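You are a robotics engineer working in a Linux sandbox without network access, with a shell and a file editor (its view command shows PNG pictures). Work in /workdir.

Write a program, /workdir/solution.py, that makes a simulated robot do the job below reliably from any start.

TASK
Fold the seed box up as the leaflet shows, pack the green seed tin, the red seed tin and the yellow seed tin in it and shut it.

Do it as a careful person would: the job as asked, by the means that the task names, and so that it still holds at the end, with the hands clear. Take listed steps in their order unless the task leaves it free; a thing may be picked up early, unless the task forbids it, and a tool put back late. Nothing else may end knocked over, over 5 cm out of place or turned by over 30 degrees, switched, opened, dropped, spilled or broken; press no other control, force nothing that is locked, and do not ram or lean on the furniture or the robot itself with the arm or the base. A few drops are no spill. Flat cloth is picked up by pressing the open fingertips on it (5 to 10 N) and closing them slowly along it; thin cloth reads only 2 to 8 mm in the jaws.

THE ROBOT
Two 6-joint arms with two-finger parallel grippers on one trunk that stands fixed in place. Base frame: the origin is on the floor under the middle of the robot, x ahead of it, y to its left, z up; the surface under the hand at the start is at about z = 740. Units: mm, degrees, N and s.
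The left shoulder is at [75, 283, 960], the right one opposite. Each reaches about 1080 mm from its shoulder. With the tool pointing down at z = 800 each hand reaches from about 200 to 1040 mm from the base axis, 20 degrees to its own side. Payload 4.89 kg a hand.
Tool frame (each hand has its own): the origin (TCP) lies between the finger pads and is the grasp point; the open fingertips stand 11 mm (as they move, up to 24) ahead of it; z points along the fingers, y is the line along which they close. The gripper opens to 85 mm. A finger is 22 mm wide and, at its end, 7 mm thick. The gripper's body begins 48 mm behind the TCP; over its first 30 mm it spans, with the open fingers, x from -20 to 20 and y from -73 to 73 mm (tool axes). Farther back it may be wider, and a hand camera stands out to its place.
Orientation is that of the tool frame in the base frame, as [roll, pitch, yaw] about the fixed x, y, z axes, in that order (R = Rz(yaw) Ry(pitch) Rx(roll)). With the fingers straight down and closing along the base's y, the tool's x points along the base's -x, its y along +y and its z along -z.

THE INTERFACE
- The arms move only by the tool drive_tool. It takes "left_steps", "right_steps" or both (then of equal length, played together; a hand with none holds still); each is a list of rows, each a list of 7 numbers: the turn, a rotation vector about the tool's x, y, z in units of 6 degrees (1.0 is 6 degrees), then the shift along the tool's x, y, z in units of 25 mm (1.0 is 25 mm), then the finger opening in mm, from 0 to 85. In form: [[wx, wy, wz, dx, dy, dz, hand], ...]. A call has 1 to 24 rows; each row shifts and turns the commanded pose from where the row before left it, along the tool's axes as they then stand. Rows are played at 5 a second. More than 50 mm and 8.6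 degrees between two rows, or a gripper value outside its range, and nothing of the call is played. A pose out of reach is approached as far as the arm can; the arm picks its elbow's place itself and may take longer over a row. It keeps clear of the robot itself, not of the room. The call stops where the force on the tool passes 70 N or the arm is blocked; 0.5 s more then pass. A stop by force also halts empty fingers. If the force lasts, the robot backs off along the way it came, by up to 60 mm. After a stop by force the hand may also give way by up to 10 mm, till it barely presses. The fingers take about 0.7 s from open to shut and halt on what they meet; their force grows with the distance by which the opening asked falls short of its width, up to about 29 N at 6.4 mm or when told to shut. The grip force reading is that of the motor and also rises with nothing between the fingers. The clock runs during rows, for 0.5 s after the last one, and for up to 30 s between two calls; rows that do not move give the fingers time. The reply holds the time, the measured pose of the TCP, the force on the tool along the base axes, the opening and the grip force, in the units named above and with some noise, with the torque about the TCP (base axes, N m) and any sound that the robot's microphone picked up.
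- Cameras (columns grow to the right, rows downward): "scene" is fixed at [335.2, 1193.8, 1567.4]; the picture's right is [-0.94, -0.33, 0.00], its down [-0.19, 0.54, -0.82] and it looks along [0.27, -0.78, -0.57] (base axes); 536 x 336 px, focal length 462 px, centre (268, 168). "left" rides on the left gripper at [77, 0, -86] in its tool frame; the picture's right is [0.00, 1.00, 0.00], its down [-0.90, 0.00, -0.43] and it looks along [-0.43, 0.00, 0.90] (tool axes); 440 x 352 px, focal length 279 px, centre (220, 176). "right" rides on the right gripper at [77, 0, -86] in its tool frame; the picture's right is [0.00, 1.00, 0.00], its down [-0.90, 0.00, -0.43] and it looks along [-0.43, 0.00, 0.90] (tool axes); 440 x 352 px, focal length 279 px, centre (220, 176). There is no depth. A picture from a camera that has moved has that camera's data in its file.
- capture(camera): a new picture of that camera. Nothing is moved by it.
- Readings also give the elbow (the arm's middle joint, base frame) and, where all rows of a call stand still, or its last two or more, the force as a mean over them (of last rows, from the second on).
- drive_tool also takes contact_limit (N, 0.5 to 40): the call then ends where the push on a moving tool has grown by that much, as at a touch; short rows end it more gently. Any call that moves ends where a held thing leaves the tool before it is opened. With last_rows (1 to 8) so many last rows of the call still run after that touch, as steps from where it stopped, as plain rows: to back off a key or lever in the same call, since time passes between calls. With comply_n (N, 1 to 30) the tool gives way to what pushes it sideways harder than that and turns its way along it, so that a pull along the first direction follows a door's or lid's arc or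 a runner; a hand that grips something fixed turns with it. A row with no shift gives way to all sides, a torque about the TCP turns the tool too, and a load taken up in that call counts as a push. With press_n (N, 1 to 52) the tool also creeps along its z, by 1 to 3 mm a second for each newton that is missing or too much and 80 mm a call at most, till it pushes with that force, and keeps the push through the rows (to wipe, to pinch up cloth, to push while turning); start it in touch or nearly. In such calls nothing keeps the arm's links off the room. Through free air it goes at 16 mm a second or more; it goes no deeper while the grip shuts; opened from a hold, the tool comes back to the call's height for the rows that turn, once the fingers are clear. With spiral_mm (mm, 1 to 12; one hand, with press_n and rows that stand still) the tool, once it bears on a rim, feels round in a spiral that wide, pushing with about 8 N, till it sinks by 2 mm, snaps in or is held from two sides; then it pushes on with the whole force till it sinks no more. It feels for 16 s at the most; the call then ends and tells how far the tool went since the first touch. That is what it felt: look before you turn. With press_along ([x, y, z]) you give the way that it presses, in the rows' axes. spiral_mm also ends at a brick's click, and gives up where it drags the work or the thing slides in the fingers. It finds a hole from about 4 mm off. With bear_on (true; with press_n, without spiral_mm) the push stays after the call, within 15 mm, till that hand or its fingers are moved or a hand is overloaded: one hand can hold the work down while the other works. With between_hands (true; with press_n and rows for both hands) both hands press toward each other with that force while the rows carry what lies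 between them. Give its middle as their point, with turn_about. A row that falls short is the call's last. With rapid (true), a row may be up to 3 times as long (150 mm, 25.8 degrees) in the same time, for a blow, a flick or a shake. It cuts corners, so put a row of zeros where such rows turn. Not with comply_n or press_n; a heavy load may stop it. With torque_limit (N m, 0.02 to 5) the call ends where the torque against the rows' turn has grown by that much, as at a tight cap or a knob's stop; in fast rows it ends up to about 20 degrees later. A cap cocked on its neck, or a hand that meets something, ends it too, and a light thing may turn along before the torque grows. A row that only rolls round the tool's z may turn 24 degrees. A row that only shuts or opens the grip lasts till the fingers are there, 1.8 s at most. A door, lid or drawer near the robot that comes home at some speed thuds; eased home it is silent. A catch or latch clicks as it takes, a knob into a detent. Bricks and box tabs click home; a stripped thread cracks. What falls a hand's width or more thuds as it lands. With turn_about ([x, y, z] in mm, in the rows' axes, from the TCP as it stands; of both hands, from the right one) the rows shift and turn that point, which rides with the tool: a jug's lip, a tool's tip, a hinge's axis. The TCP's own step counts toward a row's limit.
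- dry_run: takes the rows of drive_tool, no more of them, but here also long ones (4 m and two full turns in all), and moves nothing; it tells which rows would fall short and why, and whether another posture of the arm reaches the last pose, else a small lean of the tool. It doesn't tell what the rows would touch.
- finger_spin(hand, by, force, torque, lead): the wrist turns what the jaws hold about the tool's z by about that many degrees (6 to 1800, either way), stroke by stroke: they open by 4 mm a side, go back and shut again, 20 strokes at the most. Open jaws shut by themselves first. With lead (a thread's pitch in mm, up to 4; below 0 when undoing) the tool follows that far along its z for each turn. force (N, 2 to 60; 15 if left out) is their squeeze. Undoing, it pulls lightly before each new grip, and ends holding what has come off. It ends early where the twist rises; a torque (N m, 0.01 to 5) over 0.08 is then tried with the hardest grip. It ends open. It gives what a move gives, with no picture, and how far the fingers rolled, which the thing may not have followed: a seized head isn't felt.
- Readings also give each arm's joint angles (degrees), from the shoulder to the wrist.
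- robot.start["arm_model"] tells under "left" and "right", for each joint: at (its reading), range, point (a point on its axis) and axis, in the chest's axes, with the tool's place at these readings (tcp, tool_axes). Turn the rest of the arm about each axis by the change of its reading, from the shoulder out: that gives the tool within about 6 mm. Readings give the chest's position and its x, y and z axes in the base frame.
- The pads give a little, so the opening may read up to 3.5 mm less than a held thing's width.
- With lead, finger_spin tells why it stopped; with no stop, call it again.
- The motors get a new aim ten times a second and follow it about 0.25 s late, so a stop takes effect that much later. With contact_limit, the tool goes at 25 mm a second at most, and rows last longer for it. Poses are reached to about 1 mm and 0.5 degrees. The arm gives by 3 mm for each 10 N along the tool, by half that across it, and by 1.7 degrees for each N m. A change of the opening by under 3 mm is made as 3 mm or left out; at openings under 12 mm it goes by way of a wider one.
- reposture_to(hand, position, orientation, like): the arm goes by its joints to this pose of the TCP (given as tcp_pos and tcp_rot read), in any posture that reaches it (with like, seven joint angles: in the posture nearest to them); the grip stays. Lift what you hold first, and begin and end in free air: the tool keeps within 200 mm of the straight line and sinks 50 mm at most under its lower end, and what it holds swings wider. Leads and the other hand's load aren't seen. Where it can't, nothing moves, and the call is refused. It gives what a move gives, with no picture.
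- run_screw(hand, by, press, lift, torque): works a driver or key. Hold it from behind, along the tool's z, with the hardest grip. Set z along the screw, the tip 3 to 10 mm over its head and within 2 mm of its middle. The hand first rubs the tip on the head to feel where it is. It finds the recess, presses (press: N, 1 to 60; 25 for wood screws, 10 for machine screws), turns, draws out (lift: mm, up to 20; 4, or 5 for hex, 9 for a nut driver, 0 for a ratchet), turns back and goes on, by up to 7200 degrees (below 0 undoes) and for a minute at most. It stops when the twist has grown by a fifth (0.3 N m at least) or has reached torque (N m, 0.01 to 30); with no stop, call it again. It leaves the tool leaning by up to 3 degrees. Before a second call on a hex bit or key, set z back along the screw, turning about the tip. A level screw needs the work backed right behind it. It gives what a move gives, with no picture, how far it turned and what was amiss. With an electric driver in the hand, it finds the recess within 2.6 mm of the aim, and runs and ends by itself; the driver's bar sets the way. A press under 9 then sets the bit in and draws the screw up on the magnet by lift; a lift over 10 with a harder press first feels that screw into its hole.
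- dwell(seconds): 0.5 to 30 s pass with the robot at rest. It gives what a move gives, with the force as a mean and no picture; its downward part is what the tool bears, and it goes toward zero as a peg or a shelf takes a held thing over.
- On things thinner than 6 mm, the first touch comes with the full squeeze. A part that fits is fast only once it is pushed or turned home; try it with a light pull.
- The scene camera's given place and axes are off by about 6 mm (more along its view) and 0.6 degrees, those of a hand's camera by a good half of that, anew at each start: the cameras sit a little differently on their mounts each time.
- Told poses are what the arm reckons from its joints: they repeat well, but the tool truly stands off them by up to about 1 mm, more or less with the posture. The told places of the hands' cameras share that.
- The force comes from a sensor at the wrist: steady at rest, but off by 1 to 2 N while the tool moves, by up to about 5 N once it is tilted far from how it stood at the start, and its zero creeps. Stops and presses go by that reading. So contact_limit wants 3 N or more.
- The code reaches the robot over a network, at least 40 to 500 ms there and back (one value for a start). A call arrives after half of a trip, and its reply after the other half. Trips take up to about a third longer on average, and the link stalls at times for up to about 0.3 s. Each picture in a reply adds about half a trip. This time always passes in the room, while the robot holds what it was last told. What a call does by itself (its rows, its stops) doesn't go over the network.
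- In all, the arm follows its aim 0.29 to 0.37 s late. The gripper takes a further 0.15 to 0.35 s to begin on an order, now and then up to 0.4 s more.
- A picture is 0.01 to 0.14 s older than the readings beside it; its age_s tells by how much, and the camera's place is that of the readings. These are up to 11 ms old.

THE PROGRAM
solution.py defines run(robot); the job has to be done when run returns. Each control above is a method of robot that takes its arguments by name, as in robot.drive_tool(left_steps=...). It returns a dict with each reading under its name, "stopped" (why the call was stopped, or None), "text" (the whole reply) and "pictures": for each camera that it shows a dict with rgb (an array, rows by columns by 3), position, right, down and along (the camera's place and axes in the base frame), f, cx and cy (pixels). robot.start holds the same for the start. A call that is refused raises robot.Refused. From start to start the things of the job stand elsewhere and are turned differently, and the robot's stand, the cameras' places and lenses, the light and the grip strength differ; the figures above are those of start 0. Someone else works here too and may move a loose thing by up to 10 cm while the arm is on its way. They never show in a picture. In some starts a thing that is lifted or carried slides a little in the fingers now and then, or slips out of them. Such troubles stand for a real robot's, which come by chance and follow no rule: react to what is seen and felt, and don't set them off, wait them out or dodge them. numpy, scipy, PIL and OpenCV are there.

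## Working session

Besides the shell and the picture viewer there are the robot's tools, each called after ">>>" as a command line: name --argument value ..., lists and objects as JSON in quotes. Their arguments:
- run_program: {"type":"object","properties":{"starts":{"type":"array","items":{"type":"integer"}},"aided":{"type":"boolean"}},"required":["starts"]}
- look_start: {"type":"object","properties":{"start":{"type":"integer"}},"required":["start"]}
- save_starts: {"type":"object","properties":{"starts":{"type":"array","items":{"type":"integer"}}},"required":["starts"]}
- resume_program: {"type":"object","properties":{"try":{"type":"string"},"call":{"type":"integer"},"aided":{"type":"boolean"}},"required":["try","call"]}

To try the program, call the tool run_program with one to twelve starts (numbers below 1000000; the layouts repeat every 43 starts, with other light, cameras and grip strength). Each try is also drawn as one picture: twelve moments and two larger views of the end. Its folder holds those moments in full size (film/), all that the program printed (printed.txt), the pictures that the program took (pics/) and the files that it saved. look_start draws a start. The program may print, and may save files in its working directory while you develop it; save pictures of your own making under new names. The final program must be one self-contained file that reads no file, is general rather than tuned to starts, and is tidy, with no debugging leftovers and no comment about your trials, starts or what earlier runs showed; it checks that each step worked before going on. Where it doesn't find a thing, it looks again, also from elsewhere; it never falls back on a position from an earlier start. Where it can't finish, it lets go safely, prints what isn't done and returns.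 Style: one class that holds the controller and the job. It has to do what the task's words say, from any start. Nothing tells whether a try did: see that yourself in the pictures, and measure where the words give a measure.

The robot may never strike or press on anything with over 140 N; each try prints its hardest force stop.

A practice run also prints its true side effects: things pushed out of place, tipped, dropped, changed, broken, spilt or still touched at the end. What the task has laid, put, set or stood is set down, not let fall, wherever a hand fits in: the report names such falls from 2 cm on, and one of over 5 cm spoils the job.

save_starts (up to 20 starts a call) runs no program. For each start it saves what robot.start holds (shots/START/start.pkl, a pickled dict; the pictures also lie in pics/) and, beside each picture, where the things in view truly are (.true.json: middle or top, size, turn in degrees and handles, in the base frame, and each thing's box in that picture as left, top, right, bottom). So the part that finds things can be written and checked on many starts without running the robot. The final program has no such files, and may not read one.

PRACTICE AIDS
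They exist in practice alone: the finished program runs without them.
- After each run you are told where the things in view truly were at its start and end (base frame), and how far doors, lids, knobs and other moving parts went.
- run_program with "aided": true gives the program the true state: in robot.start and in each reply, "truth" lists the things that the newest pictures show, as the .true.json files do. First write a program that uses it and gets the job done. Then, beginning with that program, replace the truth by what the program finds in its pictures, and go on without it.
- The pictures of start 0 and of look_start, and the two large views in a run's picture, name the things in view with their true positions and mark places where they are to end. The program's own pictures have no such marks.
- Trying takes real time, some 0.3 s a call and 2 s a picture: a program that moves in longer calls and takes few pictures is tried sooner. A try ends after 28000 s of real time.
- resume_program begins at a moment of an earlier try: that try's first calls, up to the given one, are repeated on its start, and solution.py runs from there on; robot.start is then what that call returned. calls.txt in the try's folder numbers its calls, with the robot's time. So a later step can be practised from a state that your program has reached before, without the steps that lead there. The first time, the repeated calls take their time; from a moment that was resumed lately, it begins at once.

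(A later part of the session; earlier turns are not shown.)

```bash
cd /workdir; cat src/c_vision.py; cat tools/hook.py
```

```text
    # ---------------------------------------------------------------- pictures

    def snap(self, hand):
        """A hand camera's picture as colours relative to the bench, with the robot masked out."""
        picture = self.call("capture", camera=hand)["pictures"][hand]
        logs = np.log(cv2.GaussianBlur(picture["rgb"].astype(np.float32), (0, 0), 0.8) + 4)
        red, green, blue = logs.transpose(2, 0, 1)
        view = SimpleNamespace(
            hand=hand, origin=picture["position"] - self.height_errors[hand] * Z, f=picture["f"],
            axes=np.column_stack([picture[k] for k in ("right", "down", "along")]),
            centre=vec(picture["cx"], picture["cy"]) - 0.5,
            warm=red - blue, tint=green - (red + blue) / 2, light=logs.mean(axis=2))
        view.rough = np.sqrt((cv2.blur(view.light ** 2, (5, 5)) - cv2.blur(view.light, (5, 5)) ** 2).clip(0))
        covered = np.zeros(red.shape, np.uint8)
        for name in HANDS:
            balls = self.robot_balls(name, with_arm=name != hand)
            pixels, depths = self.project(view, balls[:, :3])
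            for pixel, depth, radius in zip(pixels, depths, balls[:, 3]):
                if depth > radius + 10:
                    size = view.f * (radius + (2 if name == hand else 6)) / np.sqrt(depth ** 2 - radius ** 2)
                    cv2.circle(covered, tuple(int(c) for c in pixel), int(size) + 1, 1, -1)
        dark = view.light < np.percentile(view.light, 80) - 1.1
        view.clear = (covered == 0) & (cv2.dilate(dark.astype(np.uint8), np.ones((3, 3))) == 0)
        if hand not in self.bench_colour:
            self.bench_colour[hand] = self.palest_colour(view)
        view.warm -= self.bench_colour[hand][0]
        view.tint -= self.bench_colour[hand][1]
        view.clear_card = view.clear & (abs(view.tint - 0.15 * np.maximum(view.warm, 0)) < 0.12)
        return view

    @staticmethod
    def palest_colour(view):
        """The bench's colour: the strongest of the colours that are cooler than card and straw."""
        warm, tint = view.warm[view.clear], view.tint[view.clear]
        levels = np.percentile(warm, 8) + np.arange(-0.02, 0.15, 0.01)
        level = max(levels, key=lambda x: np.count_nonzero(abs(warm - x) < 0.03))
        near = abs(warm - level) < 0.05
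        return float(np.median(warm[near])), float(np.median(tint[near]))

    def camera(self, view, mount=None):
        mount = self.mounts[view.hand] if mount is None else mount
        return view.origin + view.axes @ mount[:3], view.axes @ about(mount[3:], 1)

    def project(self, view, points, mount=None):
        origin, axes = self.camera(view, mount)
        local = (points - origin) @ axes
        return view.centre + view.f * local[..., :2] / np.maximum(local[..., 2:], 1), local[..., 2]

    def unproject(self, view, pixels, height):
        origin, axes = self.camera(view)
        rays = np.concatenate([(pixels - view.centre) / view.f, np.ones_like(pixels[..., :1])], -1) @ axes.T
        return origin + rays * (self.bench + height - origin[2]) / np.minimum(rays[..., 2:], -0.05)

    @staticmethod
    def sample(picture, pixels):
        pixels = pixels.astype(np.float32)
        return cv2.remap(picture.astype(np.float32, copy=False), pixels[..., 0], pixels[..., 1], cv2.INTER_LINEAR)

    @staticmethod
    def cardness(view):
        """1 where the picture shows card, -1 where it shows the bench, 0 where it doesn't tell."""
        return np.clip(3 * (2 * view.warm / CARD_WARMTH - 1), -1, 1) * view.clear_card

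    def plan_view(self, view, picture, corner, shape, cell):
        """A picture laid flat on the bench: rows run along the base's x, columns along its y."""
        rows, columns = np.indices(shape)
        points = np.dstack([corner[0] + cell * rows, corner[1] + cell * columns, np.full(shape, self.bench)])
        return self.sample(picture, self.project(view, points)[0])

    def on_bench(self, points, margin):
        return (points[..., 0] > self.bench_front + margin) & (points[..., 1] > self.bench_end + margin)

    def bench_border(self, views, corner, size, axis):
        """Where, along the base's x or y, the ground gives way to the bench's grey in a patch; else None."""
        plans = [self.plan_view(v, -self.cardness(v), corner, np.array(size) // 2, 2) for v in views]
        grey = cv2.blur(np.moveaxis(np.clip(sum(plans), -1, 1), axis, 0).astype(np.float32), (1, 7))
        rise = np.minimum(grey[8:], -grey[:-8]).clip(0).sum(axis=1)
        return corner[axis] + 2 * int(rise.argmax()) + 7 if rise.max() > (60, 30)[axis] else None

    def find_bench(self, views):
        """Finds the bench's front edge and its right-hand end."""
        self.bench_front = self.bench_border(views, (330, -760), (600, 1360), 0)
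        self.bench_end = self.bench_front and self.bench_border(views, (self.bench_front + 10, -760), (250, 600), 1)
        return self.bench_end is not None

    # ---------------------------------------------------------------- finding the box

    def place_panels(self, box, folds):
        """Each panel's turn and shift from its flat outline into the base frame."""
        placed = {"floor": (about(Z, box[2]), vec(box[0], box[1], self.bench))}
        for name, (parent, crease, outward, _) in PANELS.items():
            if parent:
                turn, shift = placed[parent]
                pivot = vec(*crease, CARD / 2)
                fold = about((outward[1], -outward[0], 0), folds[name])
                placed[name] = (turn @ fold, turn @ (pivot - fold @ pivot) + shift)
        return placed

    def silhouette(self, placed, to_pixels, shape):
        mask = np.zeros(shape, np.uint8)
        for name, (turn, shift) in placed.items():
            corners = np.array([(u, v, z) for u, v in PANELS[name][3] for z in (0, CARD)]) @ turn.T + shift
            hull = cv2.convexHull(np.round(to_pixels(corners).clip(-9000, 9000) * 8).astype(np.int32))
            cv2.fillConvexPoly(mask, hull, 1, shift=3)
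        return mask

    def seen_outline(self, view, placed, mount=None, zoom=1):
        shape = zoom * np.array(view.warm.shape)
        return self.silhouette(placed, lambda points: zoom * self.project(view, points, mount)[0], shape)

    def search_box(self, views, turns, reach):
        """Coarse pose of the box: its outline is slid and turned over the pictures laid flat."""
        cell, half = 4, 105
        span = half + int(reach / cell)
        corner = self.box[:2] - cell * span
        rows, columns = np.indices((2 * span + 1,) * 2)
        inside = self.on_bench(np.dstack([corner[0] + cell * rows, corner[1] + cell * columns]), 4)
        plans = [self.plan_view(v, self.cardness(v), corner, inside.shape, cell) * inside for v in views]
        best = (-np.inf, self.box)
        for turn in turns:
            placed = self.place_panels(self.box + turn * Z, self.folds)
            score = 0
            for view, plan in zip(views, plans):
                def flat(points):
                    cast = self.unproject(view, self.project(view, points)[0], 0)
                    cast = np.where(points[:, 2:] < self.bench + 2 * CARD, points, cast)
                    return ((cast[:, :2] - self.box[:2]) / cell + half)[:, ::-1]
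                mask = self.silhouette(placed, flat, (2 * half + 1,) * 2)
                pattern = 2.0 * mask - cv2.dilate(mask, np.ones((13, 13)))
                score = score + cv2.matchTemplate(plan, pattern.astype(np.float32), cv2.TM_CCORR)
            if score.max() > best[0]:
                spot = np.unravel_index(score.argmax(), score.shape)
                best = (score.max(), vec(*(corner + cell * (np.array(spot) + half)), self.box[2] + turn))
        return best[1]

    def trace_edges(self, view, placed, reach, mount=None):
        """Looks across the model's outline, up to reach pixels, for the step from card to bench."""
        mask = self.seen_outline(view, placed, mount, zoom=4)
        names, spots, pixels, normals = [], [], [], []
        for name, (turn, shift) in placed.items():
            outline = np.array([(u, v, 0) for u, v in PANELS[name][3]], float)
            for start, end in zip(outline, np.roll(outline, -1, axis=0)):
                count = int(np.linalg.norm(end - start) / 5)
                if count < 3:
                    continue
                line = np.linspace(start, end, count + 1)[1:-1]
                faces = np.stack([line, line + CARD * Z])
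                seen = self.project(view, faces @ turn.T + shift, mount)[0]
                run = seen[0, -1] - seen[0, 0]
                if np.linalg.norm(run) < count - 2:
                    continue
                for normal in (unit((run[1], -run[0])), unit((-run[1], run[0]))):
                    outer = int((seen[1] - seen[0]).mean(axis=0) @ normal > 0)
                    names += [name] * len(line)
                    spots.append(faces[outer])
                    pixels.append(seen[outer])
                    normals.append(np.tile(normal, (len(line), 1)))
        names, spots, pixels, normals = np.array(names), np.vstack(spots), np.vstack(pixels), np.vstack(normals)
        probes = pixels[:, None] + normals[:, None] * vec(-4, 0, 0.6, 2.5, 4, 7)[:, None]
        keep = self.sample(mask, 4 * probes[:, 2:]).max(axis=1) < 0.5
        keep &= self.sample(view.clear_card, probes).min(axis=1) > 0.99
        keep &= self.on_bench(self.unproject(view, probes[:, -1], 0), 4)
        if not keep.any():
            return None
        names, spots, pixels, normals = names[keep], spots[keep], pixels[keep], normals[keep]
        offsets = np.arange(-reach - 4, reach + 4.1, 0.5)
        rays = pixels[:, None] + normals[:, None] * offsets[:, None]
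        warm = self.sample(view.warm, rays)
        blocked = 1 - self.sample(view.clear_card, rays)
        level = cv2.blur(warm, (5, 1))
        inner, outer = level[:, 2:-14], level[:, 14:-2]
        slope = warm[:, 6:-10] - warm[:, 10:-6]
        valid = (inner - outer > 0.12) & (outer < 0.7 * CARD_WARMTH) & (cv2.blur(blocked, (17, 1))[:, 8:-8] < 0.01)
        score = np.where(valid, slope * (1 - 0.3 * abs(offsets[8:-8]) / reach), 0)
        peak = score.argmax(axis=1)[:, None]
        window = peak + 8 + np.arange(-4, 5)
        weight = np.take_along_axis(-np.gradient(warm, axis=1), window, axis=1).clip(1e-4) ** 2
        offset = (weight * offsets[window]).sum(axis=1) / weight.sum(axis=1) + EDGE_BLEED
        found = score.max(axis=1) > 0.04
        return SimpleNamespace(view=view, tried=len(found), names=names[found], spots=spots[found],
                               normals=normals[found], pixels=(pixels + normals * offset[:, None])[found])

    def fit_box(self, views, box, hinges=None, mounts=(), reaches=(12, 6, 3), traces=None):
        """Fits the box's pose, hinges (name: how far it may be off) and cameras' mounts to the outline seen.

        The outline is traced anew for each reach; traces that are given serve for the first."""
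        hinges = hinges or {}
        first = np.concatenate([box, [self.folds[h] for h in hinges]] + [np.zeros(6)] * len(mounts))
        spread = np.concatenate([[20, 20, 6] if mounts else [1.5, 1.5, 0.6], list(hinges.values())]
                                + [[5] * 3 + [0.5] * 3] * len(mounts))

        def unpack(x):
            folds = {**self.folds, **dict(zip(hinges, x[3:]))}
            return folds, {**self.mounts, **dict(zip(mounts, x[3 + len(hinges):].reshape(-1, 6)))}

        def misses(x, traces):
            folds, cameras = unpack(x)
            placed = self.place_panels(x[:3], folds)
            result = []
            for trace in traces:
                points = np.empty_like(trace.spots)
                for name, (turn, shift) in placed.items():
                    part = trace.names == name
                    points[part] = trace.spots[part] @ turn.T + shift
                pixels = self.project(trace.view, points, cameras[trace.view.hand])[0]
                result.append(((pixels - trace.pixels) * trace.normals).sum(axis=1))
            return np.concatenate(result + [(x - first) / spread])

        x = first
        for index, reach in enumerate(reaches):
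            folds, cameras = unpack(x)
            if index or not traces:
                placed = self.place_panels(x[:3], folds)
                traces = [t for t in (self.trace_edges(v, placed, reach, cameras[v.hand]) for v in views) if t]
            x = least_squares(misses, x, args=(traces,), bounds=(first - 45, first + 45), loss="cauchy",
                              f_scale=reach / 4, x_scale=spread, max_nfev=20).x
        matched = int(np.count_nonzero(abs(misses(x, traces)[:-len(x)]) < 1.5))
        share = matched / max(1, sum(t.tried for t in traces))
        folds, cameras = unpack(x)
        return SimpleNamespace(box=x[:3], folds=folds, mounts=cameras, traces=traces, matched=matched, share=share,
                               good=matched >= 35 and share > 0.6)

    def agreement(self, view, box, folds):
        """How many more pixels of card than of bench, or of the rough ground beyond it, the box would cover."""
        rows, columns = np.indices(view.warm.shape)
        ground = self.unproject(view, np.dstack([columns, rows]).astype(float), 0)
        smoothness = np.clip(2 - cv2.erode(view.rough, np.ones((5, 5))) / 0.012, -1, 1)
        cardness = self.cardness(view)
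        evidence = np.where(self.on_bench(ground, 6), cardness, 0.5 * np.minimum(smoothness, cardness) * view.clear)
        return (evidence * self.seen_outline(view, self.place_panels(box, folds))).sum()

    def likeliest(self, view, options):
        """The folds among options that explain the picture best; on a tie, the earliest."""
        if len(options) == 1:
            return options[0]
        scores = np.array([self.agreement(view, self.box, {**self.folds, **option}) for option in options])
        return options[int(np.argmax(scores > scores.max() - 120))]

    def ear_angle(self, view, name):
        """The angle at which an ear's fluted top edge shows against the box's floor; 0 if it doesn't."""
        _, root, bend, end, _ = (vec(u, v, CARD / 2) for u, v in PANELS[name][3])
        rim = np.vstack([np.linspace(root, bend, 14)[2:], np.linspace(bend, end, 6)[1:-1]])
        contrasts = {0: 0.04}
        for angle in range(45, 126, 2):
            turn, shift = self.place_panels(self.box, {**self.folds, name: angle})[name]
            pixels = self.project(view, rim @ turn.T + shift)[0]
            contrasts[angle] = np.percentile(self.sample(view.rough, pixels[None]), 10)
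        return max(contrasts, key=contrasts.get)

    # ---------------------------------------------------------------- finding the tins

    def tin_shapes(self, view, mask, colour):
        """Middle and turn of each patch of the mask that could be a tin; whole tells that all of its face shows."""
        mask = mask & (view.light > np.percentile(view.light, 80) - 1.5)
        mask = cv2.morphologyEx(mask.astype(np.uint8), cv2.MORPH_OPEN, np.ones((3, 3)))
        count, labels = cv2.connectedComponents(cv2.dilate(mask, np.ones((7, 7))))
        for label in range(1, count):
            pixels = np.argwhere((labels == label) & (mask > 0))[:, ::-1].astype(np.float32)
            if len(pixels) < 40:
                continue
            hull = cv2.convexHull(pixels)[:, 0].astype(float)
            flat = self.unproject(view, hull, TIN[2] - 2)[:, :2].astype(np.float32)
            middle, sides, turn = cv2.minAreaRect(flat)
            size = vec(max(sides), min(sides))
            if self.on_bench(np.array(middle), 0) and 35 < size[0] < 115 and size[1] < 80:
                yield SimpleNamespace(colour=colour, at=np.array(middle), size=size,
                                      turn=wrap(turn + 90 * (sides[1] > sides[0]), 180),
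                                      whole=bool((abs(size - TIN[:2]) < (7, 8)).all()))

    def find_tin(self, view, colour):
        """The tin with a lid of that colour; one that has fallen may also show its bare bottom."""
        warm, tint = view.warm, view.tint
        paint = {"green": (tint > 0.2) & (warm < 0.15),
                 "red": (tint < -0.15) & (warm > 0.3),
                 "yellow": (tint > 0.19) & (warm > 0.6) & (view.light > np.median(view.light) - 0.45)}[colour]
        shapes = list(self.tin_shapes(view, paint, colour))
        if colour in self.fallen:
            shapes += [bare for bare in self.tin_shapes(view, (warm < -0.09) & view.clear, colour) if bare.whole
                       and all(np.linalg.norm(bare.at - at) > 30 for at, *_ in self.neighbours(bare))]
        return min(shapes, key=lambda shape: abs(shape.size - TIN[:2]).sum(), default=None)
"""dev logging around the job class"""
import glob, inspect, os, pickle, time, traceback, copy
import numpy as np
from boxm import true_frame
np.set_printoptions(precision=1, suppress=True, linewidth=200)
SKIP = {'call', 'drive', 'go', '<genexpr>', 'wrapper', 'run', 'repeat', '<module>', 'snap', '<listcomp>', '<lambda>'}
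AB = lambda n: ''.join(w[0] for w in n.split()).upper()
def f(a): return '(' + ','.join(f'{x:.0f}' if abs(x) > 99 else f'{x:.1f}' for x in a) + ')'
def run(Job, robot, G, stop=None, script=None):
    LOG = open('log.txt', 'w', buffering=1); t0 = time.time()
    def log(*a): print(*a, file=LOG)
    class Dev(Job):
        truth = {}; ttins = []; n = 0; last_ang = {}; done = []
        def take(s, r):
            t = r.get('truth')
            if t:
                t = t['things'] if isinstance(t, dict) else t
                s.truth = {x['name'].replace('seed box ', ''): x for x in t}
                s.ttins = [x for x in t if x['name'] == 'seed tin']
        def where(s):
            st = [x for x in inspect.stack(0) if x.filename.endswith('solution.py') and x.function not in SKIP]
            return '<'.join(x.function for x in st[:2])
        def tb(s):
            try: return np.array(true_frame(s.truth))
            except Exception: return None
        def angs(s):
            cur = {AB(n): x['now'] for n, x in s.truth.items() if 'now' in x}
            ch = {k: v for k, v in cur.items() if abs(v - s.last_ang.get(k, 0)) > 1.5}
            s.last_ang = {**s.last_ang, **ch}
            out = ' '.join(f'{k}={v:.0f}' for k, v in sorted(ch.items()))
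            tb = s.tb()
            if tb is not None and (getattr(s, 'last_tb', None) is None or np.abs((tb - s.last_tb) * (1, 1, 3)).max() > 1):
                s.last_tb = tb; out += f' BOX({tb[0]:.1f},{tb[1]:.1f},{tb[2]:.1f})'
            b = s.truth.get('seed box')
            if b and b.get('tilt', 0) > 1: out += f" tilt{b['tilt']}"
            return out
        def call(s, control, **a):
            r = Job.call(s, control, **a); s.n += 1; s.take(r)
            out = f"{s.n} {s.now['clock']:.0f} {s.where()}"
            if control == 'capture': out += ' CAP ' + a['camera']
            else:
                opt = ''.join(f' {k[:5]}={a[k]}' for k in ('press_n', 'contact_limit') if k in a)
                out += opt
                for h in ('left', 'right'):
                    F = np.array(s.now[h + '_contact_force'])
                    if h + '_steps' in a:
                        e = s.measured(h)[0] - s.aims[h][0]
                        tip = s.fingertip(h) if s.box is not None else s.measured(h)[0]
                        out += f" |{h[0]}{len(a[h + '_steps'])} {f(tip)} w{s.opening(h):.1f}"
                        if np.abs(e).max() > 1.5: out += f' e{f(e)}'
                        if np.abs(F).max() > 3: out += f' F{f(F)}'
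                    elif np.abs(F).max() > 5: out += f' |{h[0]} F{f(F)}'
                extra = [l[:110] for l in r['text'].split('\n') if l and not l.startswith(('clock', 'left_', 'right_', 'chest', 'stops so', 'left joints', 'right joints'))]
                if extra or r['stopped']: out += f" >> {r['stopped']!r:.40} {extra}"
            log(out, s.angs())
            return r
        def snap(s, hand):
            v = Job.snap(s, hand); v.n = s.n
            pickle.dump(dict(state=s.state(), truth=s.truth, ttins=s.ttins, hand=hand, where=s.where()), open(f'v{s.n:03d}.pkl', 'wb'))
            return v
        def fit_box(s, views, box, hinges=None, mounts=(), **k):
            fit = Job.fit_box(s, views, box, hinges, mounts, **k); tb = s.tb()
            if 'reaches' in k and not mounts: return fit
            same = np.abs(fit.box - getattr(s, 'last_fit', 0)).max() < 1 and s.n == getattr(s, 'last_n', 0); s.last_fit, s.last_n = fit.box, s.n
            if not same: log(f"      fit {f(fit.box)} m{fit.matched} s{fit.share:.2f}" + (f' err{f(fit.box - tb)}' if tb is not None else '')
                + ''.join(f' {AB(h)}={fit.folds[h]:.0f}' for h in hinges or ()) + ''.join(f' {h}{np.round(fit.mounts[h], 2).tolist()}' for h in mounts))
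            return fit
        def likeliest(s, view, options):
            o = Job.likeliest(s, view, options)
            if len(options) > 1 and options.index(o): log('      likeliest', options.index(o), list(o.values()))
            return o
        def find_tin(s, view, colour, *a, **k):
            t = Job.find_tin(s, view, colour, *a, **k)
            if t and (t.whole or 'look_at_tin' in s.where() or 'pack_next' in s.where()) and (s.n < 4 or 'tin' in s.where() or 'pack' in s.where()) and not s.where().startswith('note_tins<look_at'):
                near = min(s.ttins, key=lambda x: np.linalg.norm(np.array(x['centre'][:2]) - t.at), default=None)
                log(f"      tin {colour} {f(t.at)} {t.turn:.0f} {f(t.size)} {'whole' if t.whole else 'part'}" + (f" err{f(t.at - near['centre'][:2])} {(t.turn - near['yaw'] + 90) % 180 - 90:.0f}" if near else ''))
            return t
        def state(s):
            return copy.deepcopy({k: v for k, v in s.__dict__.items() if k not in ('robot',) and not callable(v)} | {'now': {k: v for k, v in s.now.items() if k != 'pictures'}})
        def repeat(s, what, action, *a, **k):
            def wrapper(*a):
                s.mark(action.__name__ + ''.join('_' + str(x) for x in a))
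                try: ok = action(*a)
                except Job.Blocked as e: print(f"{s.n} blocked {action.__name__}{a} {str(e)[:60]}"); raise
                log(f'   == {action.__name__}{a} -> {ok}')
                if not ok and action.__name__ != 'pack_next': print(f"{s.n} retry {action.__name__}{a}")
                return ok
            return Job.repeat(s, what, wrapper, *a, **k)
        def mark(s, name):
            pickle.dump(dict(s.state(), mark=name), open(f's{s.n:03d}_{name}.pkl', 'wb'))
            log(f'## {s.n} {name} real {time.time() - t0:.0f}s')
    job = Dev(robot); job.take(robot.start)
    resumed = None
    if robot.start['clock'] > 0:
        best = []
        for p in glob.glob('/workdir/runs/*/s[0-9]*.pkl'):
            st = pickle.load(open(p, 'rb'))
            if abs(st['now']['clock'] - robot.start['clock']) < 1.5 and all(np.allclose(st['now'][h + '_tcp_pos'], robot.start[h + '_tcp_pos'], atol=1.5) for h in ('left', 'right')):
                best.append((p.split('/')[-2], -os.path.getmtime(p), p, st))
        _, _, p, st = sorted(best, key=lambda x: (-int(x[0][:3]), -x[1]))[0]
        resumed = st.pop('mark'); job.__dict__.update(st); job.take(robot.start); print('resumed', p)
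    names = [s for s in G.get('DEV_STEPS', ('survey', 'set_out', 'fold_sides', 'fold_ears', 'fold_front', 'fold_lid_flaps', 'fold_back_wall', 'pack', 'shut'))]
    if script:
        exec(open(script).read(), dict(G, job=job, log=log, f=f))
        return
    for name in names:
        def step(name=name, real=getattr(job, name)):
            if name in job.done: return
            job.mark(name)
            try: real()
            except Job.Failed: raise
            except Exception: print(traceback.format_exc()[-400:]); raise
            job.done = job.done + [name]
            print(f"{name} ok: call {job.n}, {job.now['clock']:.0f}s, real {time.time() - t0:.0f}s")
            if name == stop: raise SystemExit
        setattr(job, name, step)
    try: job.run()
    except SystemExit: pass
    except Exception: print(traceback.format_exc()[-1200:])
    if job.truth: print(' '.join(f"{AB(n)}={x['now']:.0f}" for n, x in sorted(job.truth.items()) if 'now' in x))
```

```bash
cd /workdir; sed -n 400,820p src/d_job.py
```

```text
        else:
            self.travel(hand, arc(8, 25))
            self.go(hand, *(arc(a) for a in (8, 25, 40)), step=8)
        self.go(hand, *(arc(a) for a in np.linspace(58, peak, int(peak / 13))))
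        onward = unit(arc(peak + 1)[0] - arc(peak)[0])
        for _ in range(2):
            self.go(hand, self.shifted(hand, onward * (onward @ (arc(peak)[0] - self.measured(hand)[0]))))
        return arc

    def back_off(self, hand, arc, peak, rest):
        self.release(hand)
        self.go(hand, *(arc(a) for a in np.linspace(peak, rest - 15, 5)[1:]), arc(rest - 15, 15))

    def fold_side(self, flank):
        """Folds a side far over, which bends its ears back, and holds it there so that it stays square."""
        name = f"{flank} side"
        self.pin("sides")
        arc = self.swing("left", name, 25, 50.5, 38, 150, down(-20))
        if arc:
            self.bear_down("left", 20, rows=24)
            self.call("dwell", seconds=3)
            self.back_off("left", arc, 150, 88)
            self.folds.update({name: 92, f"{flank} front ear": -40, f"{flank} back ear": -40})
        return self.measure(name, self.folds[name]) > 78

    def fold_sides(self):
        for flank in FLANKS:
            self.repeat(f"the {flank} side doesn't stay up", self.fold_side, flank)

    def sweep_ear(self, hand, su, sv):
        """Sweeps an ear inward, slowly where it scrapes on the card, so far that it springs back to about square.

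        Tells whether the way was free."""
        def arc(angle, height=20):
            return self.pose((su * (96.5 - 42 * sin(angle)), sv * (88.3 + 42 * cos(angle)), height), turn)

        turn = down(-20 * sv, tilt=10 * (su > 0 > sv))
        self.travel(hand, arc(-112, 70))
        if not self.go(hand, arc(-112), step=8, contact_limit=8):
            return False
        angles = (*range(-95, -10, 20), *range(-10, 50, 5), *np.linspace(54, 144, 6), *[144] * 3, 116, 88, 60)
        return self.go(hand, *(arc(a) for a in angles))

    def fold_back_ear(self, flank):
        """Sweeps a back ear inward and pinches it flat on its side, so that it stays clear of the back wall."""
        su, name, turn = FLANKS[flank], f"{flank} back ear", down(-20, -90)

        def sweep(angle, opening=0):
            point = vec(su * (98 - 40 * sin(angle)), 88.3 + 40 * cos(angle), 10)
            return self.pose(point + su * U * (opening / 2 + 3) * (opening > 0), turn, opening)

        def astride(opening, outer):
            return self.pose((su * (outer - opening / 2), 55, 10), turn, opening)

        self.pin("sides")
        if not self.sweep_ear("left", su, 1):
            self.look_on()
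            return False
        self.travel("left", sweep(35))
        self.go("left", *(sweep(60, w) for w in (0, 20, 35, 50, 65, 65)), *(sweep(a, 65) for a in np.linspace(70, 135, 7)))
        self.go("left", *(astride(w, 101) for w in (40, 30, 20, 12)), *[astride(0, 94)] * 14)
        self.go("left", *(astride(w, 104) for w in (25, 40, 40)), self.pose((su * 84, 75, 70), turn, 40))
        return self.measure(name, 98) > 90

    def fold_front_ear(self, flank):
        self.pin("front")
        self.clear_tins()
        swept = self.sweep_ear("right", FLANKS[flank], -1)
        return self.measure(f"{flank} front ear", 85 if swept else -40) > 70

    def fold_ears(self):
        for end, action in (("back", self.fold_back_ear), ("front", self.fold_front_ear)):
            for flank in FLANKS:
                self.repeat(f"the {flank} {end} ear doesn't stay folded", action, flank)

    def raise_front_wall(self):
        """Kinks the front end up twice by the friction on its edge, wedges a finger under it and creases the wall."""
        def wedge(angle, radius=88):
            return self.pose(FRONT_CREASE + radius * heading(180 - angle), down(20, 90), touch=(-11, 0))

        self.pin("front")
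        self.clear_tins()
        inward = about(Z, self.box[2]) @ V
        rise = np.cumsum([0.5, 0.7, 1, 1, 1.5, 1.5] + [2] * 4 + [3] * 4 + [4] * 6 + [0] * 4)
        for _ in range(2):
            if self.catch_edge("right", vec(0, -199.3, 0), -V, down(yaw=90), (-11, 0), 15):
                self.press("right", [self.shifted("right", z * Z + z ** 2 / 95 * inward) for z in rise], 15, inward)
                self.go("right", wedge(15, 130), step=10)
                self.anchor("right")
        self.go("right", wedge(4, 125), wedge(5, 102), *(wedge(a) for a in (12, 30, 50, 70, 85, 100, 100)), step=6)
        self.go("right", *(wedge(a) for a in (75, 50, 25)), wedge(22, 125), step=15)
        self.look_on([{"front wall": wall, "wall top": 2, "inner wall": inner}
                      for wall, inner in ((43, 18), (43, 2), (22, 10), (0, 20), (0, 0))])
        return self.folds["front wall"] > 33

    def roll_inner_wall(self):
        """Pushes the front wall up, creases its top, rolls the inner wall down and pinches it into its slots."""
        def astride(z, opening, front=-94.5, lean=0):
            span = max(opening, 12)
            return self.pose((0, front, z), down(lean), opening, (0, -span / 2), span)

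        self.pin("front")
        self.travel("right", astride(18, 21, -215, 55), height=130)
        self.go("right", *(astride(z, 21, v, 55) for v, z in (
            (-165, 20), (-149, 32), (-135, 40), (-119, 44), (-105, 45), (-96, 43))), step=8)
        self.go("right", *[astride(17, 21, -96.5, 55)] * 10, step=4)
        self.go("right", *(astride(z, w, lean=lean) for z, w, lean in (
            (28, 24, 40), (32, 28, 28), (28, 32, 22), (18, 34, 18), (7, 34, 8), (7, 34, 0), (7, 34, 0))), step=4)
        for front in (-96, -101, -96, -101):
            self.go("right", *(astride(7, w, front) for w in (27, 27, 19, 19, 0, 0, 0)))
            if self.opening("right") > 13:
                self.go("right", *[astride(15, 0, front)] * 4)
            if self.opening("right") < 13:
                break
        self.go("right", *[astride(7, 0)] * 3)
        latched = 7 < self.opening("right") < 13
        self.go("right", *[self.pose((0, -86, 12), down(), 40)] * 3, self.pose((0, -86, 95), down(), 40))
        sprung = [{"front wall": 50, "wall top": top, "inner wall": inner} for top, inner in ((57, 30), (57, 60), (30, 30))]
        self.look_on([LOCKED, *sprung] if latched else [*sprung, LOCKED])
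        return latched and self.locked

    def seat_tabs(self):
        """Presses on the wall's top, if need be right over each tab. Tells whether both went home."""
        for u in (0, -54, 54):
            self.travel("right", self.pose((u, -87.5, 70), down()))
            level = self.land("right", self.pose((u, -87.5, 61), down()), 28) and self.fingertip("right")[2] < 53
            self.release("right")
            if level or self.clicks >= 2:
                return True
        return False

    def lock_inner_wall(self):
        return self.roll_inner_wall() and self.seat_tabs()

    def fold_front(self):
        self.repeat("the front wall doesn't rise", self.raise_front_wall)
        self.repeat("the inner wall doesn't lock", self.lock_inner_wall)

    def raise_back_wall(self):
        """Hooks a fingertip under the near wing, where it overhangs the bench, and swings the back wall upright."""
        def hook(angle, depth):
            spot = BACK_CREASE + 125 * heading(angle) + (depth - 132) * U
            return self.pose(spot, about(V, -40) @ down(-52), touch=(-11, 0))

        def overhang():
            return self.bench_front - self.world((-132, 216, 0))[0]

        if overhang() < 15:
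            self.station[0] = self.box[0] + overhang() - 24
            self.bring_box(1)
        self.pin("back")
        depth = min(12, overhang() - 7)
        self.travel("left", hook(-10, -18))
        self.go("left", hook(-10, depth), step=5, contact_limit=6)
        self.go("left", hook(-4, depth), hook(2, depth), *(hook(a, 16) for a in np.linspace(8, 92, 16)))
        self.go("left", *(hook(a, 16) for a in np.linspace(84, 14, 9)), hook(14, -22))
        self.folds["back wall"] = 35
        return self.measure("back wall", 35) > 22

    def fold_back_wall(self):
        self.repeat("the back wall doesn't rise", self.raise_back_wall)

    def lay_lid_down(self):
        """Lays the lid back on the bench, which bears it while its wings and flap are folded."""
        def arc(angle):
            return self.pose(BACK_CREASE + 90 * heading(angle) + 2 * Z, down())

        self.pin("back")
        start = self.folds["back wall"] + 15
        self.travel("left", arc(start))
        self.go("left", *(arc(a) for a in np.linspace(start, 3, 9)))
        self.bear_down("left", 15, rows=15)
        self.folds["back wall"] = 0
        return self.measure("back wall", 0) < 15

    def fold_wing(self, flank):
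        """Folds a wing flat onto the lid and holds it there, after which it stands about square."""
        name = f"{flank} wing"
        self.pin("lid")
        arc = self.swing("left", name, 240, 41.5, 32, 165, down(-20))
        if arc:
            self.bear_down("left", 9, rows=5)
            self.back_off("left", arc, 165, 90)
            self.folds[name] = 94
        return self.measure(name, self.folds[name]) > 80

    def fold_flap(self):
        """Creases the flap only to square: its spring against the inner wall is what keeps the lid shut."""
        self.pin("lid")
        arc = self.swing("left", "flap", 0, 42.4, 32, 96, down(yaw=-90))
        if arc:
            self.back_off("left", arc, 96, 40)
            self.folds["flap"] = 47
        return self.measure("flap", self.folds["flap"]) > 30

    def lift_lid(self):
        """Takes the lid by its near wing and swings it up with the back wall, then lets it sink back."""
        def swung(angle, opening=0):
            turn = about(U, angle)
            return self.pose(BACK_CREASE + turn @ (vec(-91.5, 235, 12) - BACK_CREASE), turn @ down(-40, -90), opening)

        self.pin("back")
        self.travel("left", swung(0, 40))
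        self.go("left", *[swung(0)] * 3)
        raised = 1.5 < self.opening("left") < 6
        if raised:
            self.go("left", *(swung(a) for a in np.linspace(6, 90, 15)))
            self.call("dwell", seconds=3)
            raised = self.opening("left") > 1.5
            self.go("left", *(swung(a) for a in np.linspace(83, 42, 7)))
        self.go("left", *[self.shifted("left", 0, 40)] * 3)
        self.go("left", self.shifted("left", -80 * self.aims["left"][1][:, 2]))
        self.folds["back wall"] = 35 * raised
        return self.measure("back wall", 35 * raised) > 22

    def fold_lid_flaps(self):
        self.repeat("the lid doesn't lie down", self.lay_lid_down)
        for flank in FLANKS:
            self.repeat(f"the {flank} wing doesn't stay folded", self.fold_wing, flank)
        self.repeat("the flap doesn't stay creased", self.fold_flap)
        self.repeat("the lid doesn't rise again", self.lift_lid)
        self.park_left()

    def park_left(self):
        self.travel("left", self.pose((0, 370, 270), down(-30)))

    # ---------------------------------------------------------------- packing

    def tin_pose(self, spot, turn, height, opening):
        return self.base_pose(vec(*spot, self.bench + height), down(yaw=wrap(turn - 45, 180) + 45), opening, span=TIN[1])

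    def lies_packed(self, tin):
        """Whether the tin lies on the floor, beside the other tins and out of the way of the wings and flap."""
        outline = (tin.at, tin.turn, TIN[:2] / 2)
        return self.wall_gap(outline) > 5 and all(self.gap(outline, thing) > -5 for thing in self.neighbours(tin))

    def take_tin(self, colour):
        """Looks at a tin from just above it and grips it across its width. Tells whether it is held."""
        tin = self.look_at_tin(colour, self.tin_pose(self.tins[colour].at, self.tins[colour].turn, 90, 85))
        if tin is None or self.grasp_room(tin, tin.at) < -4:
            return False
        opening, floor, above = (66, CARD, 62) if self.in_box(tin) else (78, 0, 30)
        if tin.whole:
            self.travel("right", self.tin_pose(tin.at, tin.turn, above, opening))
            if self.go("right", self.tin_pose(tin.at, tin.turn, floor + 5, opening), step=8, contact_limit=6):
                self.go("right", *[self.shifted("right", 0, 0)] * 3)
                if abs(self.opening("right") - TIN[1]) < 5:
                    return True
            self.go("right", *[self.shifted("right", 0, opening)] * 3)
        self.unsettled.add(colour)
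        return False

    def set_down(self, floor):
        """Lowers the held tin onto a floor of that height. Tells whether it got there."""
        drop = self.fingertip("right")[2] - floor - 3
        self.go("right", self.shifted("right", -drop * Z), step=5, carrying=True, contact_limit=6)
        return self.fingertip("right")[2] < floor + 20

    def holds_tin(self):
        return self.aims["right"][2] == 0 and self.opening("right") > TIN[1] - 10

    def carry_tin(self, colour):
        """Carries the held tin low over the bench, lifts it over the wall and sets it down in its place."""
        tin, (u, v, turn) = self.tins[colour], SLOTS[colour]
        slot, turn = self.world((u, v, 0))[:2], self.box[2] + turn
        line = np.linspace(tin.at, slot, 40)
        clear = np.cumprod(self.box_gap(tin, line, (55, 70)) > 0).sum()
        way = [self.tin_pose(spot, tin.turn, z, 0) for spot, z in (
            (tin.at, 34), (line[max(0, clear - 1)], 34), (line[max(0, clear - 1)], 80))]
        above = self.tin_pose(slot, turn, 80, 0)
        self.unsettled.add(colour)
        arrived = self.go("right", *way, above, carrying=True) and self.set_down(CARD)
        if not arrived and self.holds_tin():
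            self.go("right", above, *reversed(way), carrying=True)
            self.set_down(0)
        tin.at, tin.turn = self.measured("right")[0][:2], turn if arrived else tin.turn
        if not self.holds_tin():
            self.fallen.add(colour)
        elif arrived:
            self.unsettled.discard(colour)
            self.packed.add(colour)
        self.go("right", *[self.shifted("right", 0, 63)] * 3)
        self.go("right", self.shifted("right", (95 - self.fingertip("right")[2]) * Z))

    def pack_next(self):
        """Does the next thing that the packing needs. Tells whether all tins then lie in the box."""
        colour = min(set(COLOURS) - self.packed, key=COLOURS.index)
        self.bring_box(3)
        self.park_left()
        tin = self.tins[colour]
        if colour in self.unsettled or self.grasp_room(tin, tin.at) < 0:
            self.slide_tin(colour, to_grasp=True)
        elif self.take_tin(colour):
            self.carry_tin(colour)
            view = self.look("right", -50)
            seen = [self.find_tin(view, colour) for colour in self.packed]
            self.packed = {tin.colour for tin in seen if tin and self.lies_packed(tin)}
        return len(self.packed) == len(COLOURS)

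    def pack(self):
        self.look("right", -50)
        self.repeat("not all tins lie in the box", self.pack_next, tries=30)

    # ---------------------------------------------------------------- shutting

    @staticmethod
    def on_lid(wall, lid, radius):
        """A point on the lid's outer face, radius from its crease, given the back wall's and lid's angles."""
        return BACK_CREASE + 51 * heading(wall) + radius * heading(wall + lid) + 1.5 * heading(wall + lid - 90)

    def on_flap(self, lid, flap):
        return self.on_lid(90, lid, 173.2) - 1.5 * heading(lid) + 25 * heading(90 + lid + flap) + 1.5 * heading(lid + flap)

    def span_lid(self, lid, play=0):
        """The open left hand with one finger on the lid and the other behind the back wall."""
        spot = self.on_lid(90, lid, 72)
        lean = -np.degrees(np.arccos(min(0.97, (92.9 + play - spot[1]) / 79)))
        return self.pose(spot, down(lean), 79, (0, -39.5))

    def lower_lid(self):
        """The left hand pushes the lid up and over from behind while the right holds the front wall."""
        self.travel("right", self.pose((0, -87.5, 75), down(42), touch=(0, -6.5)))
        if not self.land("right", self.pose((0, -87.5, 57), down(42), touch=(0, -6.5)), 20):
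            return False
        behind = [self.pose(self.on_lid(*spot), down(-55), touch=(0, -7)) for spot in (
            (18, 0, 190), (20, 0, 79), (35, 0, 79), (50, 0, 79), (65, 0, 79), (80, 3, 79), (90, 8, 79), (91, 30, 79))]
        self.travel("left", self.pose((0, 370, 190), down(-35)))
        self.go("left", *behind[:2])
        self.go("left", *behind[2:], step=12)
        self.go("left", *(self.pose(self.on_lid(91, 30, 79), down(-55), w, (0, -7 - w / 2))
                          for w in (15, 30, 45, 60, 79, 79)))
        self.go("left", *(self.span_lid(*spot) for spot in ((40, 4), (46, 3), (52, 2), (58, 2))), step=5)
        self.release("right")
        self.go("right", self.pose((0, -115, 80), down(42), touch=(0, 6.5)), self.pushing((0, -150, 100)))
        self.anchor("right")
        self.go("left", *(self.span_lid(lid, 0.5) for lid in (64, 70, 73)), step=5)
        return True

    def pushing(self, point):
        return self.pose(point, down(33), touch=(0, 6.5))

    def lead_flap_in(self, further):
        """The right fingertip bends the flap past square and leads it down. Tells whether it missed the wall's top."""
        self.drive({"left": [self.span_lid(73, 0.5)] * 3, "right": [
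            self.pushing(self.on_flap(70, flap) + further * V) for flap in (90, 100, 108)]}, step=4)
        bent = ((72, 107), (75, 106), (78, 104))
        self.drive({"left": [self.span_lid(lid + 3) for lid, _ in bent],
                    "right": [self.pushing(self.on_flap(*angles) + further * V) for angles in bent]}, step=4)
        self.drive({"left": [self.span_lid(lid) for lid in (83, 85, 87)],
                    "right": [self.pushing((0, v, 63.5)) for v in (further - 81, -77, -78)]}, step=2)
        return self.measured("left")[0][2] < self.span_lid(87)[0][2] + 7

    def tuck_flap(self):
        self.go("right", *(self.pushing(self.on_flap(70, flap)) for flap in (30, 45, 60, 75)), step=8)
        tucked = any(self.lead_flap_in(further) for further in (8, 12, 16))
        self.go("right", self.pushing((0, -84, 64)), self.pushing((0, -115, 80)))
        return tucked

    def press_lid_home(self):
        self.go("left", *(self.span_lid(lid) for lid in (89, 92)), step=2)
        self.travel("right", self.pose((0, -62, 85), down(33), touch=(0, -6.5)))
        self.go("right", self.pose((0, -62, 51), down(33), touch=(0, -6.5)), step=4, contact_limit=12)
        return self.fingertip("right")[2] < 60

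    def look_at_lid(self):
        """Tells whether the lid lies shut."""
        states = [{"back wall": wall, "lid": lid, "flap": flap} for wall, lid, flap in (
            (89, 91, 88), (87, 82, 90), (76, 57, 55), (62, 40, 52), (50, 20, 48), (35, 0, 48))]
        self.look("right", -90, sorted(states, key=lambda state: abs(state["lid"] - self.folds["lid"])))
        return self.folds["lid"] > 86

    def shut_lid(self):
        self.bring_box(3)
        self.park_left()
        lowered = self.lower_lid()
        home = lowered and self.tuck_flap() and self.press_lid_home()
        if lowered:
            back = about(Z, self.box[2]) @ V
            self.go("left", *[self.shifted("left", 4 * back + Z, 85)] * 3, self.shifted("left", 30 * back + 90 * Z, 85))
            self.park_left()
            self.folds["lid"] = 91 if home else 80
        self.travel("right", self.pose((0, -170, 110), down(20)))
        return self.look_at_lid() and home

    def shut(self):
        self.repeat("the lid doesn't stay shut", self.shut_lid)

    # ---------------------------------------------------------------- the job

    def let_go(self):
        """Sets down a tin that is held and takes both hands off the work, backward or else upward."""
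        if self.holds_tin():
            with suppress(self.Blocked):
                self.set_down(0)
        for hand in HANDS:
            for way in (-self.aims[hand][1][:, 2], Z):
                with suppress(self.Blocked):
                    self.release(hand)
                    self.go(hand, *[self.shifted(hand, 0, min(85, self.opening(hand) + 10))] * 3)
                    self.go(hand, self.shifted(hand, 70 * way))
                    break

    def run(self):
        steps = [("finding the things", self.survey), ("setting the blank out", self.set_out),
                 ("folding the sides", self.fold_sides), ("folding the ears", self.fold_ears),
                 ("folding the front wall", self.fold_front), ("raising the back wall", self.fold_back_wall),
                 ("folding the lid's wings and flap", self.fold_lid_flaps), ("packing the tins", self.pack),
                 ("shutting the lid", self.shut)]
        for index, (_, step) in enumerate(steps):
            try:
                step()
            except Exception as error:
                print(f"Stopped: {error}. Not done: {', '.join(name for name, _ in steps[index:])}.")
                with suppress(self.robot.Refused):
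                    self.let_go()
                return
        print("The box is folded, packed and shut.")


def run(robot):
    SeedBoxJob(robot).run()
```

```bash
cd /workdir; ls runs | tail -8; cat runs/064_start39/log.txt | cut -c1-220 | tail -60; ls runs/064_start39 | head -30
```

```text
062_start37
062_start38
062_start39
062_start40
062_start41
062_start42
064_start39
064_start82
      fit (702,261,169) m160 s0.99 err(-3.7,2.1,0.0)
18 29 press<drag_box press=12 |l7 (70.6,-28.2,2.7) w0.0 e(2.7,-0.4,6.3) F(4.6,-0.2,10.2)  BOX(668.4,260.2,172.3)
19 29 drag_box<bring_box CAP right 
      fit (664,262,172) m143 s1.00 err(-3.9,2.2,0.1)
20 32 press<drag_box press=12 |l8 (36.4,46.1,2.6) w0.0 e(1.6,0.8,5.3) F(-0.6,4.3,11.1)  BOX(662.5,214.3,173.3)
21 32 drag_box<bring_box CAP right 
      fit (658,216,173) m131 s0.98 err(-4.1,2.1,0.2)
22 33 press<drag_box press=12 |l3 (40.7,20.5,2.6) w0.0 e(2.0,1.2,5.9) F(0.4,5.5,13.6)  BOX(659.0,201.9,173.6)
23 33 drag_box<bring_box CAP right 
      fit (655,204,174) m136 s0.99 err(-3.7,2.1,0.2)
24 35 release<travel |l3 (37.9,10.4,17.9) w0.0 e(0.1,-0.9,1.6) 
25 37 travel<look |l8 (51.7,-105,225) w85.2 
26 37 look<bring_box CAP left 
      fit (656,204,174) m84 s1.00 err(-3.1,2.4,0.3)
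27 40 travel<swing_box |l8 (117,-179,11.6) w0.0 
28 42 travel<swing_box |r10 (0.5,-0.2,60.0) w0.0 
29 45 land<swing_box conta=6 |r7 (-0.7,0.2,8.1) w0.0 
30 47 press<bear_down press=8 |r6 (-0.3,0.6,3.6) w0.0 e(0.4,-0.4,-2.5) F(-1.4,0.1,8.9) 
31 48 swing_box<bring_box conta=6 |l3 (117,-180,0.7) w0.0 |r F(-1.3,0.3,9.1) 
32 50 swing_box<bring_box |l23 (63.9,-198,3.0) w0.0 e(-222,86.8,3.0) F(-1.6,-0.9,3.2) >> 'stopped in row 6 (left hand): the force ['stopped in row 6 (left hand): the force on the tool passed its limit at 70 N (the readin
33 52 let_go<set_out |l3 (63.9,-198,3.0) w10.0 
34 53 let_go<set_out |l2 (63.7,-198,71.9) w10.0 
35 55 let_go<set_out |r3 (-1.0,1.7,4.9) w10.4 F(-1.5,-0.2,3.7) 
36 56 let_go<set_out |r2 (-4.2,36.2,63.4) w10.0 
## 36 calibrate real 98s
37 58 travel<swing_box |l6 (117,-179,11.5) w0.0 
38 59 travel<swing_box |r4 (-0.5,-0.2,58.9) w0.0 
39 62 land<swing_box conta=6 |r7 (0.2,-0.6,9.1) w0.0 
40 64 press<bear_down press=8 |r6 (1.1,0.0,4.0) w0.0 e(-0.9,0.3,-2.1) F(-1.1,0.8,7.6) 
41 65 swing_box<bring_box conta=6 |l3 (117,-180,0.4) w0.0 |r F(-1.5,0.7,7.8) 
42 68 swing_box<bring_box |l23 (-19.7,-207,0.1) w0.0 e(-138,86.5,0.1) >> 'stopped in row 12 (left hand): the forc ['stopped in row 12 (left hand): the force on the tool passed its limit at 70 N (the readings are from aft
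43 70 let_go<set_out |l3 (-19.7,-207,0.2) w9.6  BOX(665.7,197.5,165.8)
44 71 let_go<set_out |l2 (-20.0,-208,69.6) w10.0 
45 72 let_go<set_out |r3 (0.1,1.3,4.8) w10.4 F(-1.5,-0.4,3.9)  BOX(665.6,196.5,165.8)
46 74 let_go<set_out |r2 (-2.8,36.3,64.0) w10.0 
## 46 calibrate real 123s
47 76 travel<swing_box |l8 (117,-180,11.4) w0.0 
48 78 travel<swing_box |r4 (-0.3,-0.0,59.7) w0.0 
49 80 land<swing_box conta=6 |r7 (-0.2,-0.2,7.4) w0.0 
50 82 press<bear_down press=8 |r6 (0.3,0.2,3.9) w0.0 e(-0.1,-0.0,-2.2) F(-1.3,1.6,7.8) 
51 84 swing_box<bring_box conta=6 |l3 (117,-181,0.5) w0.0 |r F(-1.4,1.5,8.0) 
52 89 swing_box<bring_box |l23 (-167,-133,2.9) w0.0 e(0.1,-2.5,2.9) F(-0.1,-3.4,5.7) |r F(-0.2,-0.6,8.2)  BOX(674.7,191.4,153.8)
53 90 travel<swing_box |l4 (117,-179,86.7) w0.0 e(-0.9,-0.4,1.7) |r F(-0.1,-1.3,8.1) 
54 93 travel<look |l8 (109,39.0,225) w85.2 |r F(-0.5,-1.4,8.6) 
55 93 look<bring_box CAP left 
      fit (656,219,89.8) m8 s0.12 err(-19.1,27.2,-63.9)
      fit (650,214,122) m12 s0.16 err(-24.3,22.4,-31.9)
56 94 travel<look |l4 (130,70.3,300) w85.2 |r F(-0.3,-1.5,8.7) 
57 94 look<bring_box CAP left 
      fit (655,221,89.4) m7 s0.10 err(-19.4,29.3,-64.4)
      fit (650,214,122) m17 s0.23 err(-24.5,22.7,-32.1)
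58 96 travel<look |l4 (171,-10.1,260) w85.2 |r F(-0.9,-0.8,8.5) 
59 96 look<bring_box CAP left 
      fit (647,226,88.5) m12 s0.14 err(-27.8,34.4,-65.3)
      fit (651,214,122) m11 s0.13 err(-23.4,22.4,-31.8)
60 98 let_go |l3 (171,-10.0,260) w85.2 |r F(-0.2,-1.3,8.6) 
61 99 let_go |l2 (171,-10.1,330) w85.2 |r F(-0.3,-1.1,8.2) 
62 100 release<let_go |r3 (0.6,-0.5,17.7) w0.0 
63 102 let_go |r3 (0.7,-0.5,17.6) w10.0 
64 103 let_go |r2 (-34.5,-1.0,77.5) w10.0 
calls.txt
film
film.png
log.txt
pics
printed.txt
s000_survey.pkl
s003_calibrate.pkl
s003_set_out.pkl
s036_calibrate.pkl
s046_calibrate.pkl
solution.py
v002.pkl
v003.pkl
v005.pkl
v012.pkl
v017.pkl
v019.pkl
v021.pkl
v023.pkl
v026.pkl
v055.pkl
v057.pkl
v059.pkl
```

```bash
cd /workdir; cat tools/mock.py; cat tools/ed.py
```

```text
"""kinematic mock: catches python errors, reach and hand-hand gaps"""
import sys, pickle, json, inspect, collections
sys.path.insert(0,'/workdir/tools')
import numpy as np
from types import SimpleNamespace as NS
from scipy.spatial.transform import Rotation as Rot
import model
G={}; exec(compile(open('/workdir/tmp/final.py').read(),'solution.py','exec'),G)
Job=G['SeedBoxJob']
lay=json.load(open('/workdir/tmp/lay.json'))
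class Robot:
    class Refused(Exception): pass
    def __init__(s,n):
        s.start=pickle.load(open(f'/workdir/shots/{n}/start.pkl','rb'))
        s.P={h:[np.array(s.start[h+'_tcp_pos']),Rot.from_euler('xyz',s.start[h+'_tcp_rot'],degrees=True).as_matrix(),85.] for h in('left','right')}
        s.sunk={}; s.t=0; s.worst=collections.OrderedDict(); s.calls=0; s.time=collections.Counter()
    def where(s):
        return [x.function for x in inspect.stack(0) if x.filename=='solution.py' and x.function not in('call','drive','go','travel','press','<genexpr>','repeat','release','run','bear_down','land')]
    def reply(s,F={}):
        r=dict(clock=s.t,stopped=None,text='')
        for h,(p,R,g) in s.P.items():
            r[h+'_tcp_pos']=p.tolist(); r[h+'_tcp_rot']=Rot.from_matrix(R).as_euler('xyz',degrees=True).tolist(); r[h+'_grip_width']=g; r[h+'_contact_force']=F.get(h,np.zeros(3)).tolist()
        return r
    def dwell(s,seconds): s.t+=seconds; return s.reply()
    def drive_tool(s,**k):
        hs=[h for h in s.P if h+'_steps' in k]; n=len(k[hs[0]+'_steps']); assert 1<=n<=24
        for h in hs:
            if 'press_n' not in k: s.P[h][0]=s.P[h][0]+s.sunk.pop(h,0)
        W=s.where(); w=W[0]; s.calls+=1; dt=0.9
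        for i in range(n):
            for h in hs:
                row=np.array(k[h+'_steps'][i]); p,R,g=s.P[h]
                assert np.linalg.norm(row[:3])*6<=8.6 and np.linalg.norm(row[3:6])*25<=50 and 0<=row[6]<=85,(w,row)
                g=row[6]
                if g==0: g={'fold_back_ear':9.3,'roll_inner_wall':9.3,'lift_lid':3,'take_tin':54,'carry_tin':54,'set_down':54}.get(w,0)
                s.P[h]=[p+R@row[3:6]*25,R@Rot.from_rotvec(np.radians(row[:3]*6)).as_matrix(),g]
            dt+=max(0.2,np.linalg.norm(row[3:6]) if 'contact_limit' in k else 0)
            c=model.check(s.P['left'],s.P['right']); key='<'.join(W[:2])
            o=s.worst.setdefault(key,dict(gap=999,ml=999,mr=999,low=999,jl=0,jr=0))
            for q in('gap','ml','mr','low'): o[q]=min(o[q],c[q])
            for q in('jl','jr'): o[q]=max(o[q],c[q],key=abs)
        s.t+=dt; s.time[W[-1]]+=dt
        F={hs[0]:-k['press_n']*(s.P[hs[0]][1]@k['press_along'])} if 'press_n' in k else {}
        r=s.reply(F)
        if F:
            d=-F[hs[0]]/k['press_n']; s.sunk[hs[0]]=d*k['press_n']*(0.28+0.25*abs(d[2]))
        return r
def go(n,verbose):
    L=lay[str(n)]; r=Robot(n)
    class M(Job):
        pics=0
        def snap(s,h): s.pics+=1; return NS(hand=h)
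        def find_bench(s,v): s.bench_front,s.bench_end=L['front'],L['end']; return True
        def search_box(s,*a): return np.array(L['box'])
        def locate(s,*a,**k): return True
        def agreement(s,*a): return 0
        def ear_angle(s,v,n): assert len(G['PANELS'][n][3])==5; return 98
        def bench_border(s,*a): return None
        def seat_tabs(s): Job.seat_tabs(s); return True
        def fit_box(s,views,box,*a,**k): return NS(box=box,folds=s.folds,mounts=s.mounts,traces=[],share=1,good=True,matched=99)
        def likeliest(s,v,o): return o[0]
        def feel_height(s,h): Job.feel_height(s,h); s.height_errors[h]=0.
        def find_tin(s,v,c):
            t=L['things'][G['COLOURS'].index(c)]
            return s.tins.get(c) or NS(colour=c,at=np.array(t[1:3]),turn=G['wrap'](t[3],180),whole=True)
        def slide_tin(s,c,*a,**k):
            p=s.tins[c].at; Job.slide_tin(s,c,*a,**k); print('   slide',c,p,'->',s.tins[c].at)
    j=M(r); j.run()
    print(n,'front',L['front'],'station',j.station,'calls',r.calls,'pics',j.pics,f't {r.t:.0f}',{k:int(v) for k,v in r.time.items()} if verbose>1 else '')
    for k,o in r.worst.items():
        if verbose>1 or o['gap']<15 or min(o['ml'],o['mr'])<8 or o['low']<40: print('   ',k,{a:int(b) for a,b in o.items()})
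for a in sys.argv[2:]: go(int(a),int(sys.argv[1]))
def sub(path,*pairs):
    s=open(path).read()
    for a,b in pairs:
        assert s.count(a)==1,(path,a,s.count(a))
        s=s.replace(a,b)
    open(path,'w').write(s)
def between(path,a,b,new):
    s=open(path).read(); i=s.index(a); k=s.index(b,i); open(path,'w').write(s[:i]+new+s[k:])
A,B,C,D=('/workdir/src/'+x+'.py' for x in('a_head','b_ctrl','c_vision','d_job'))
```

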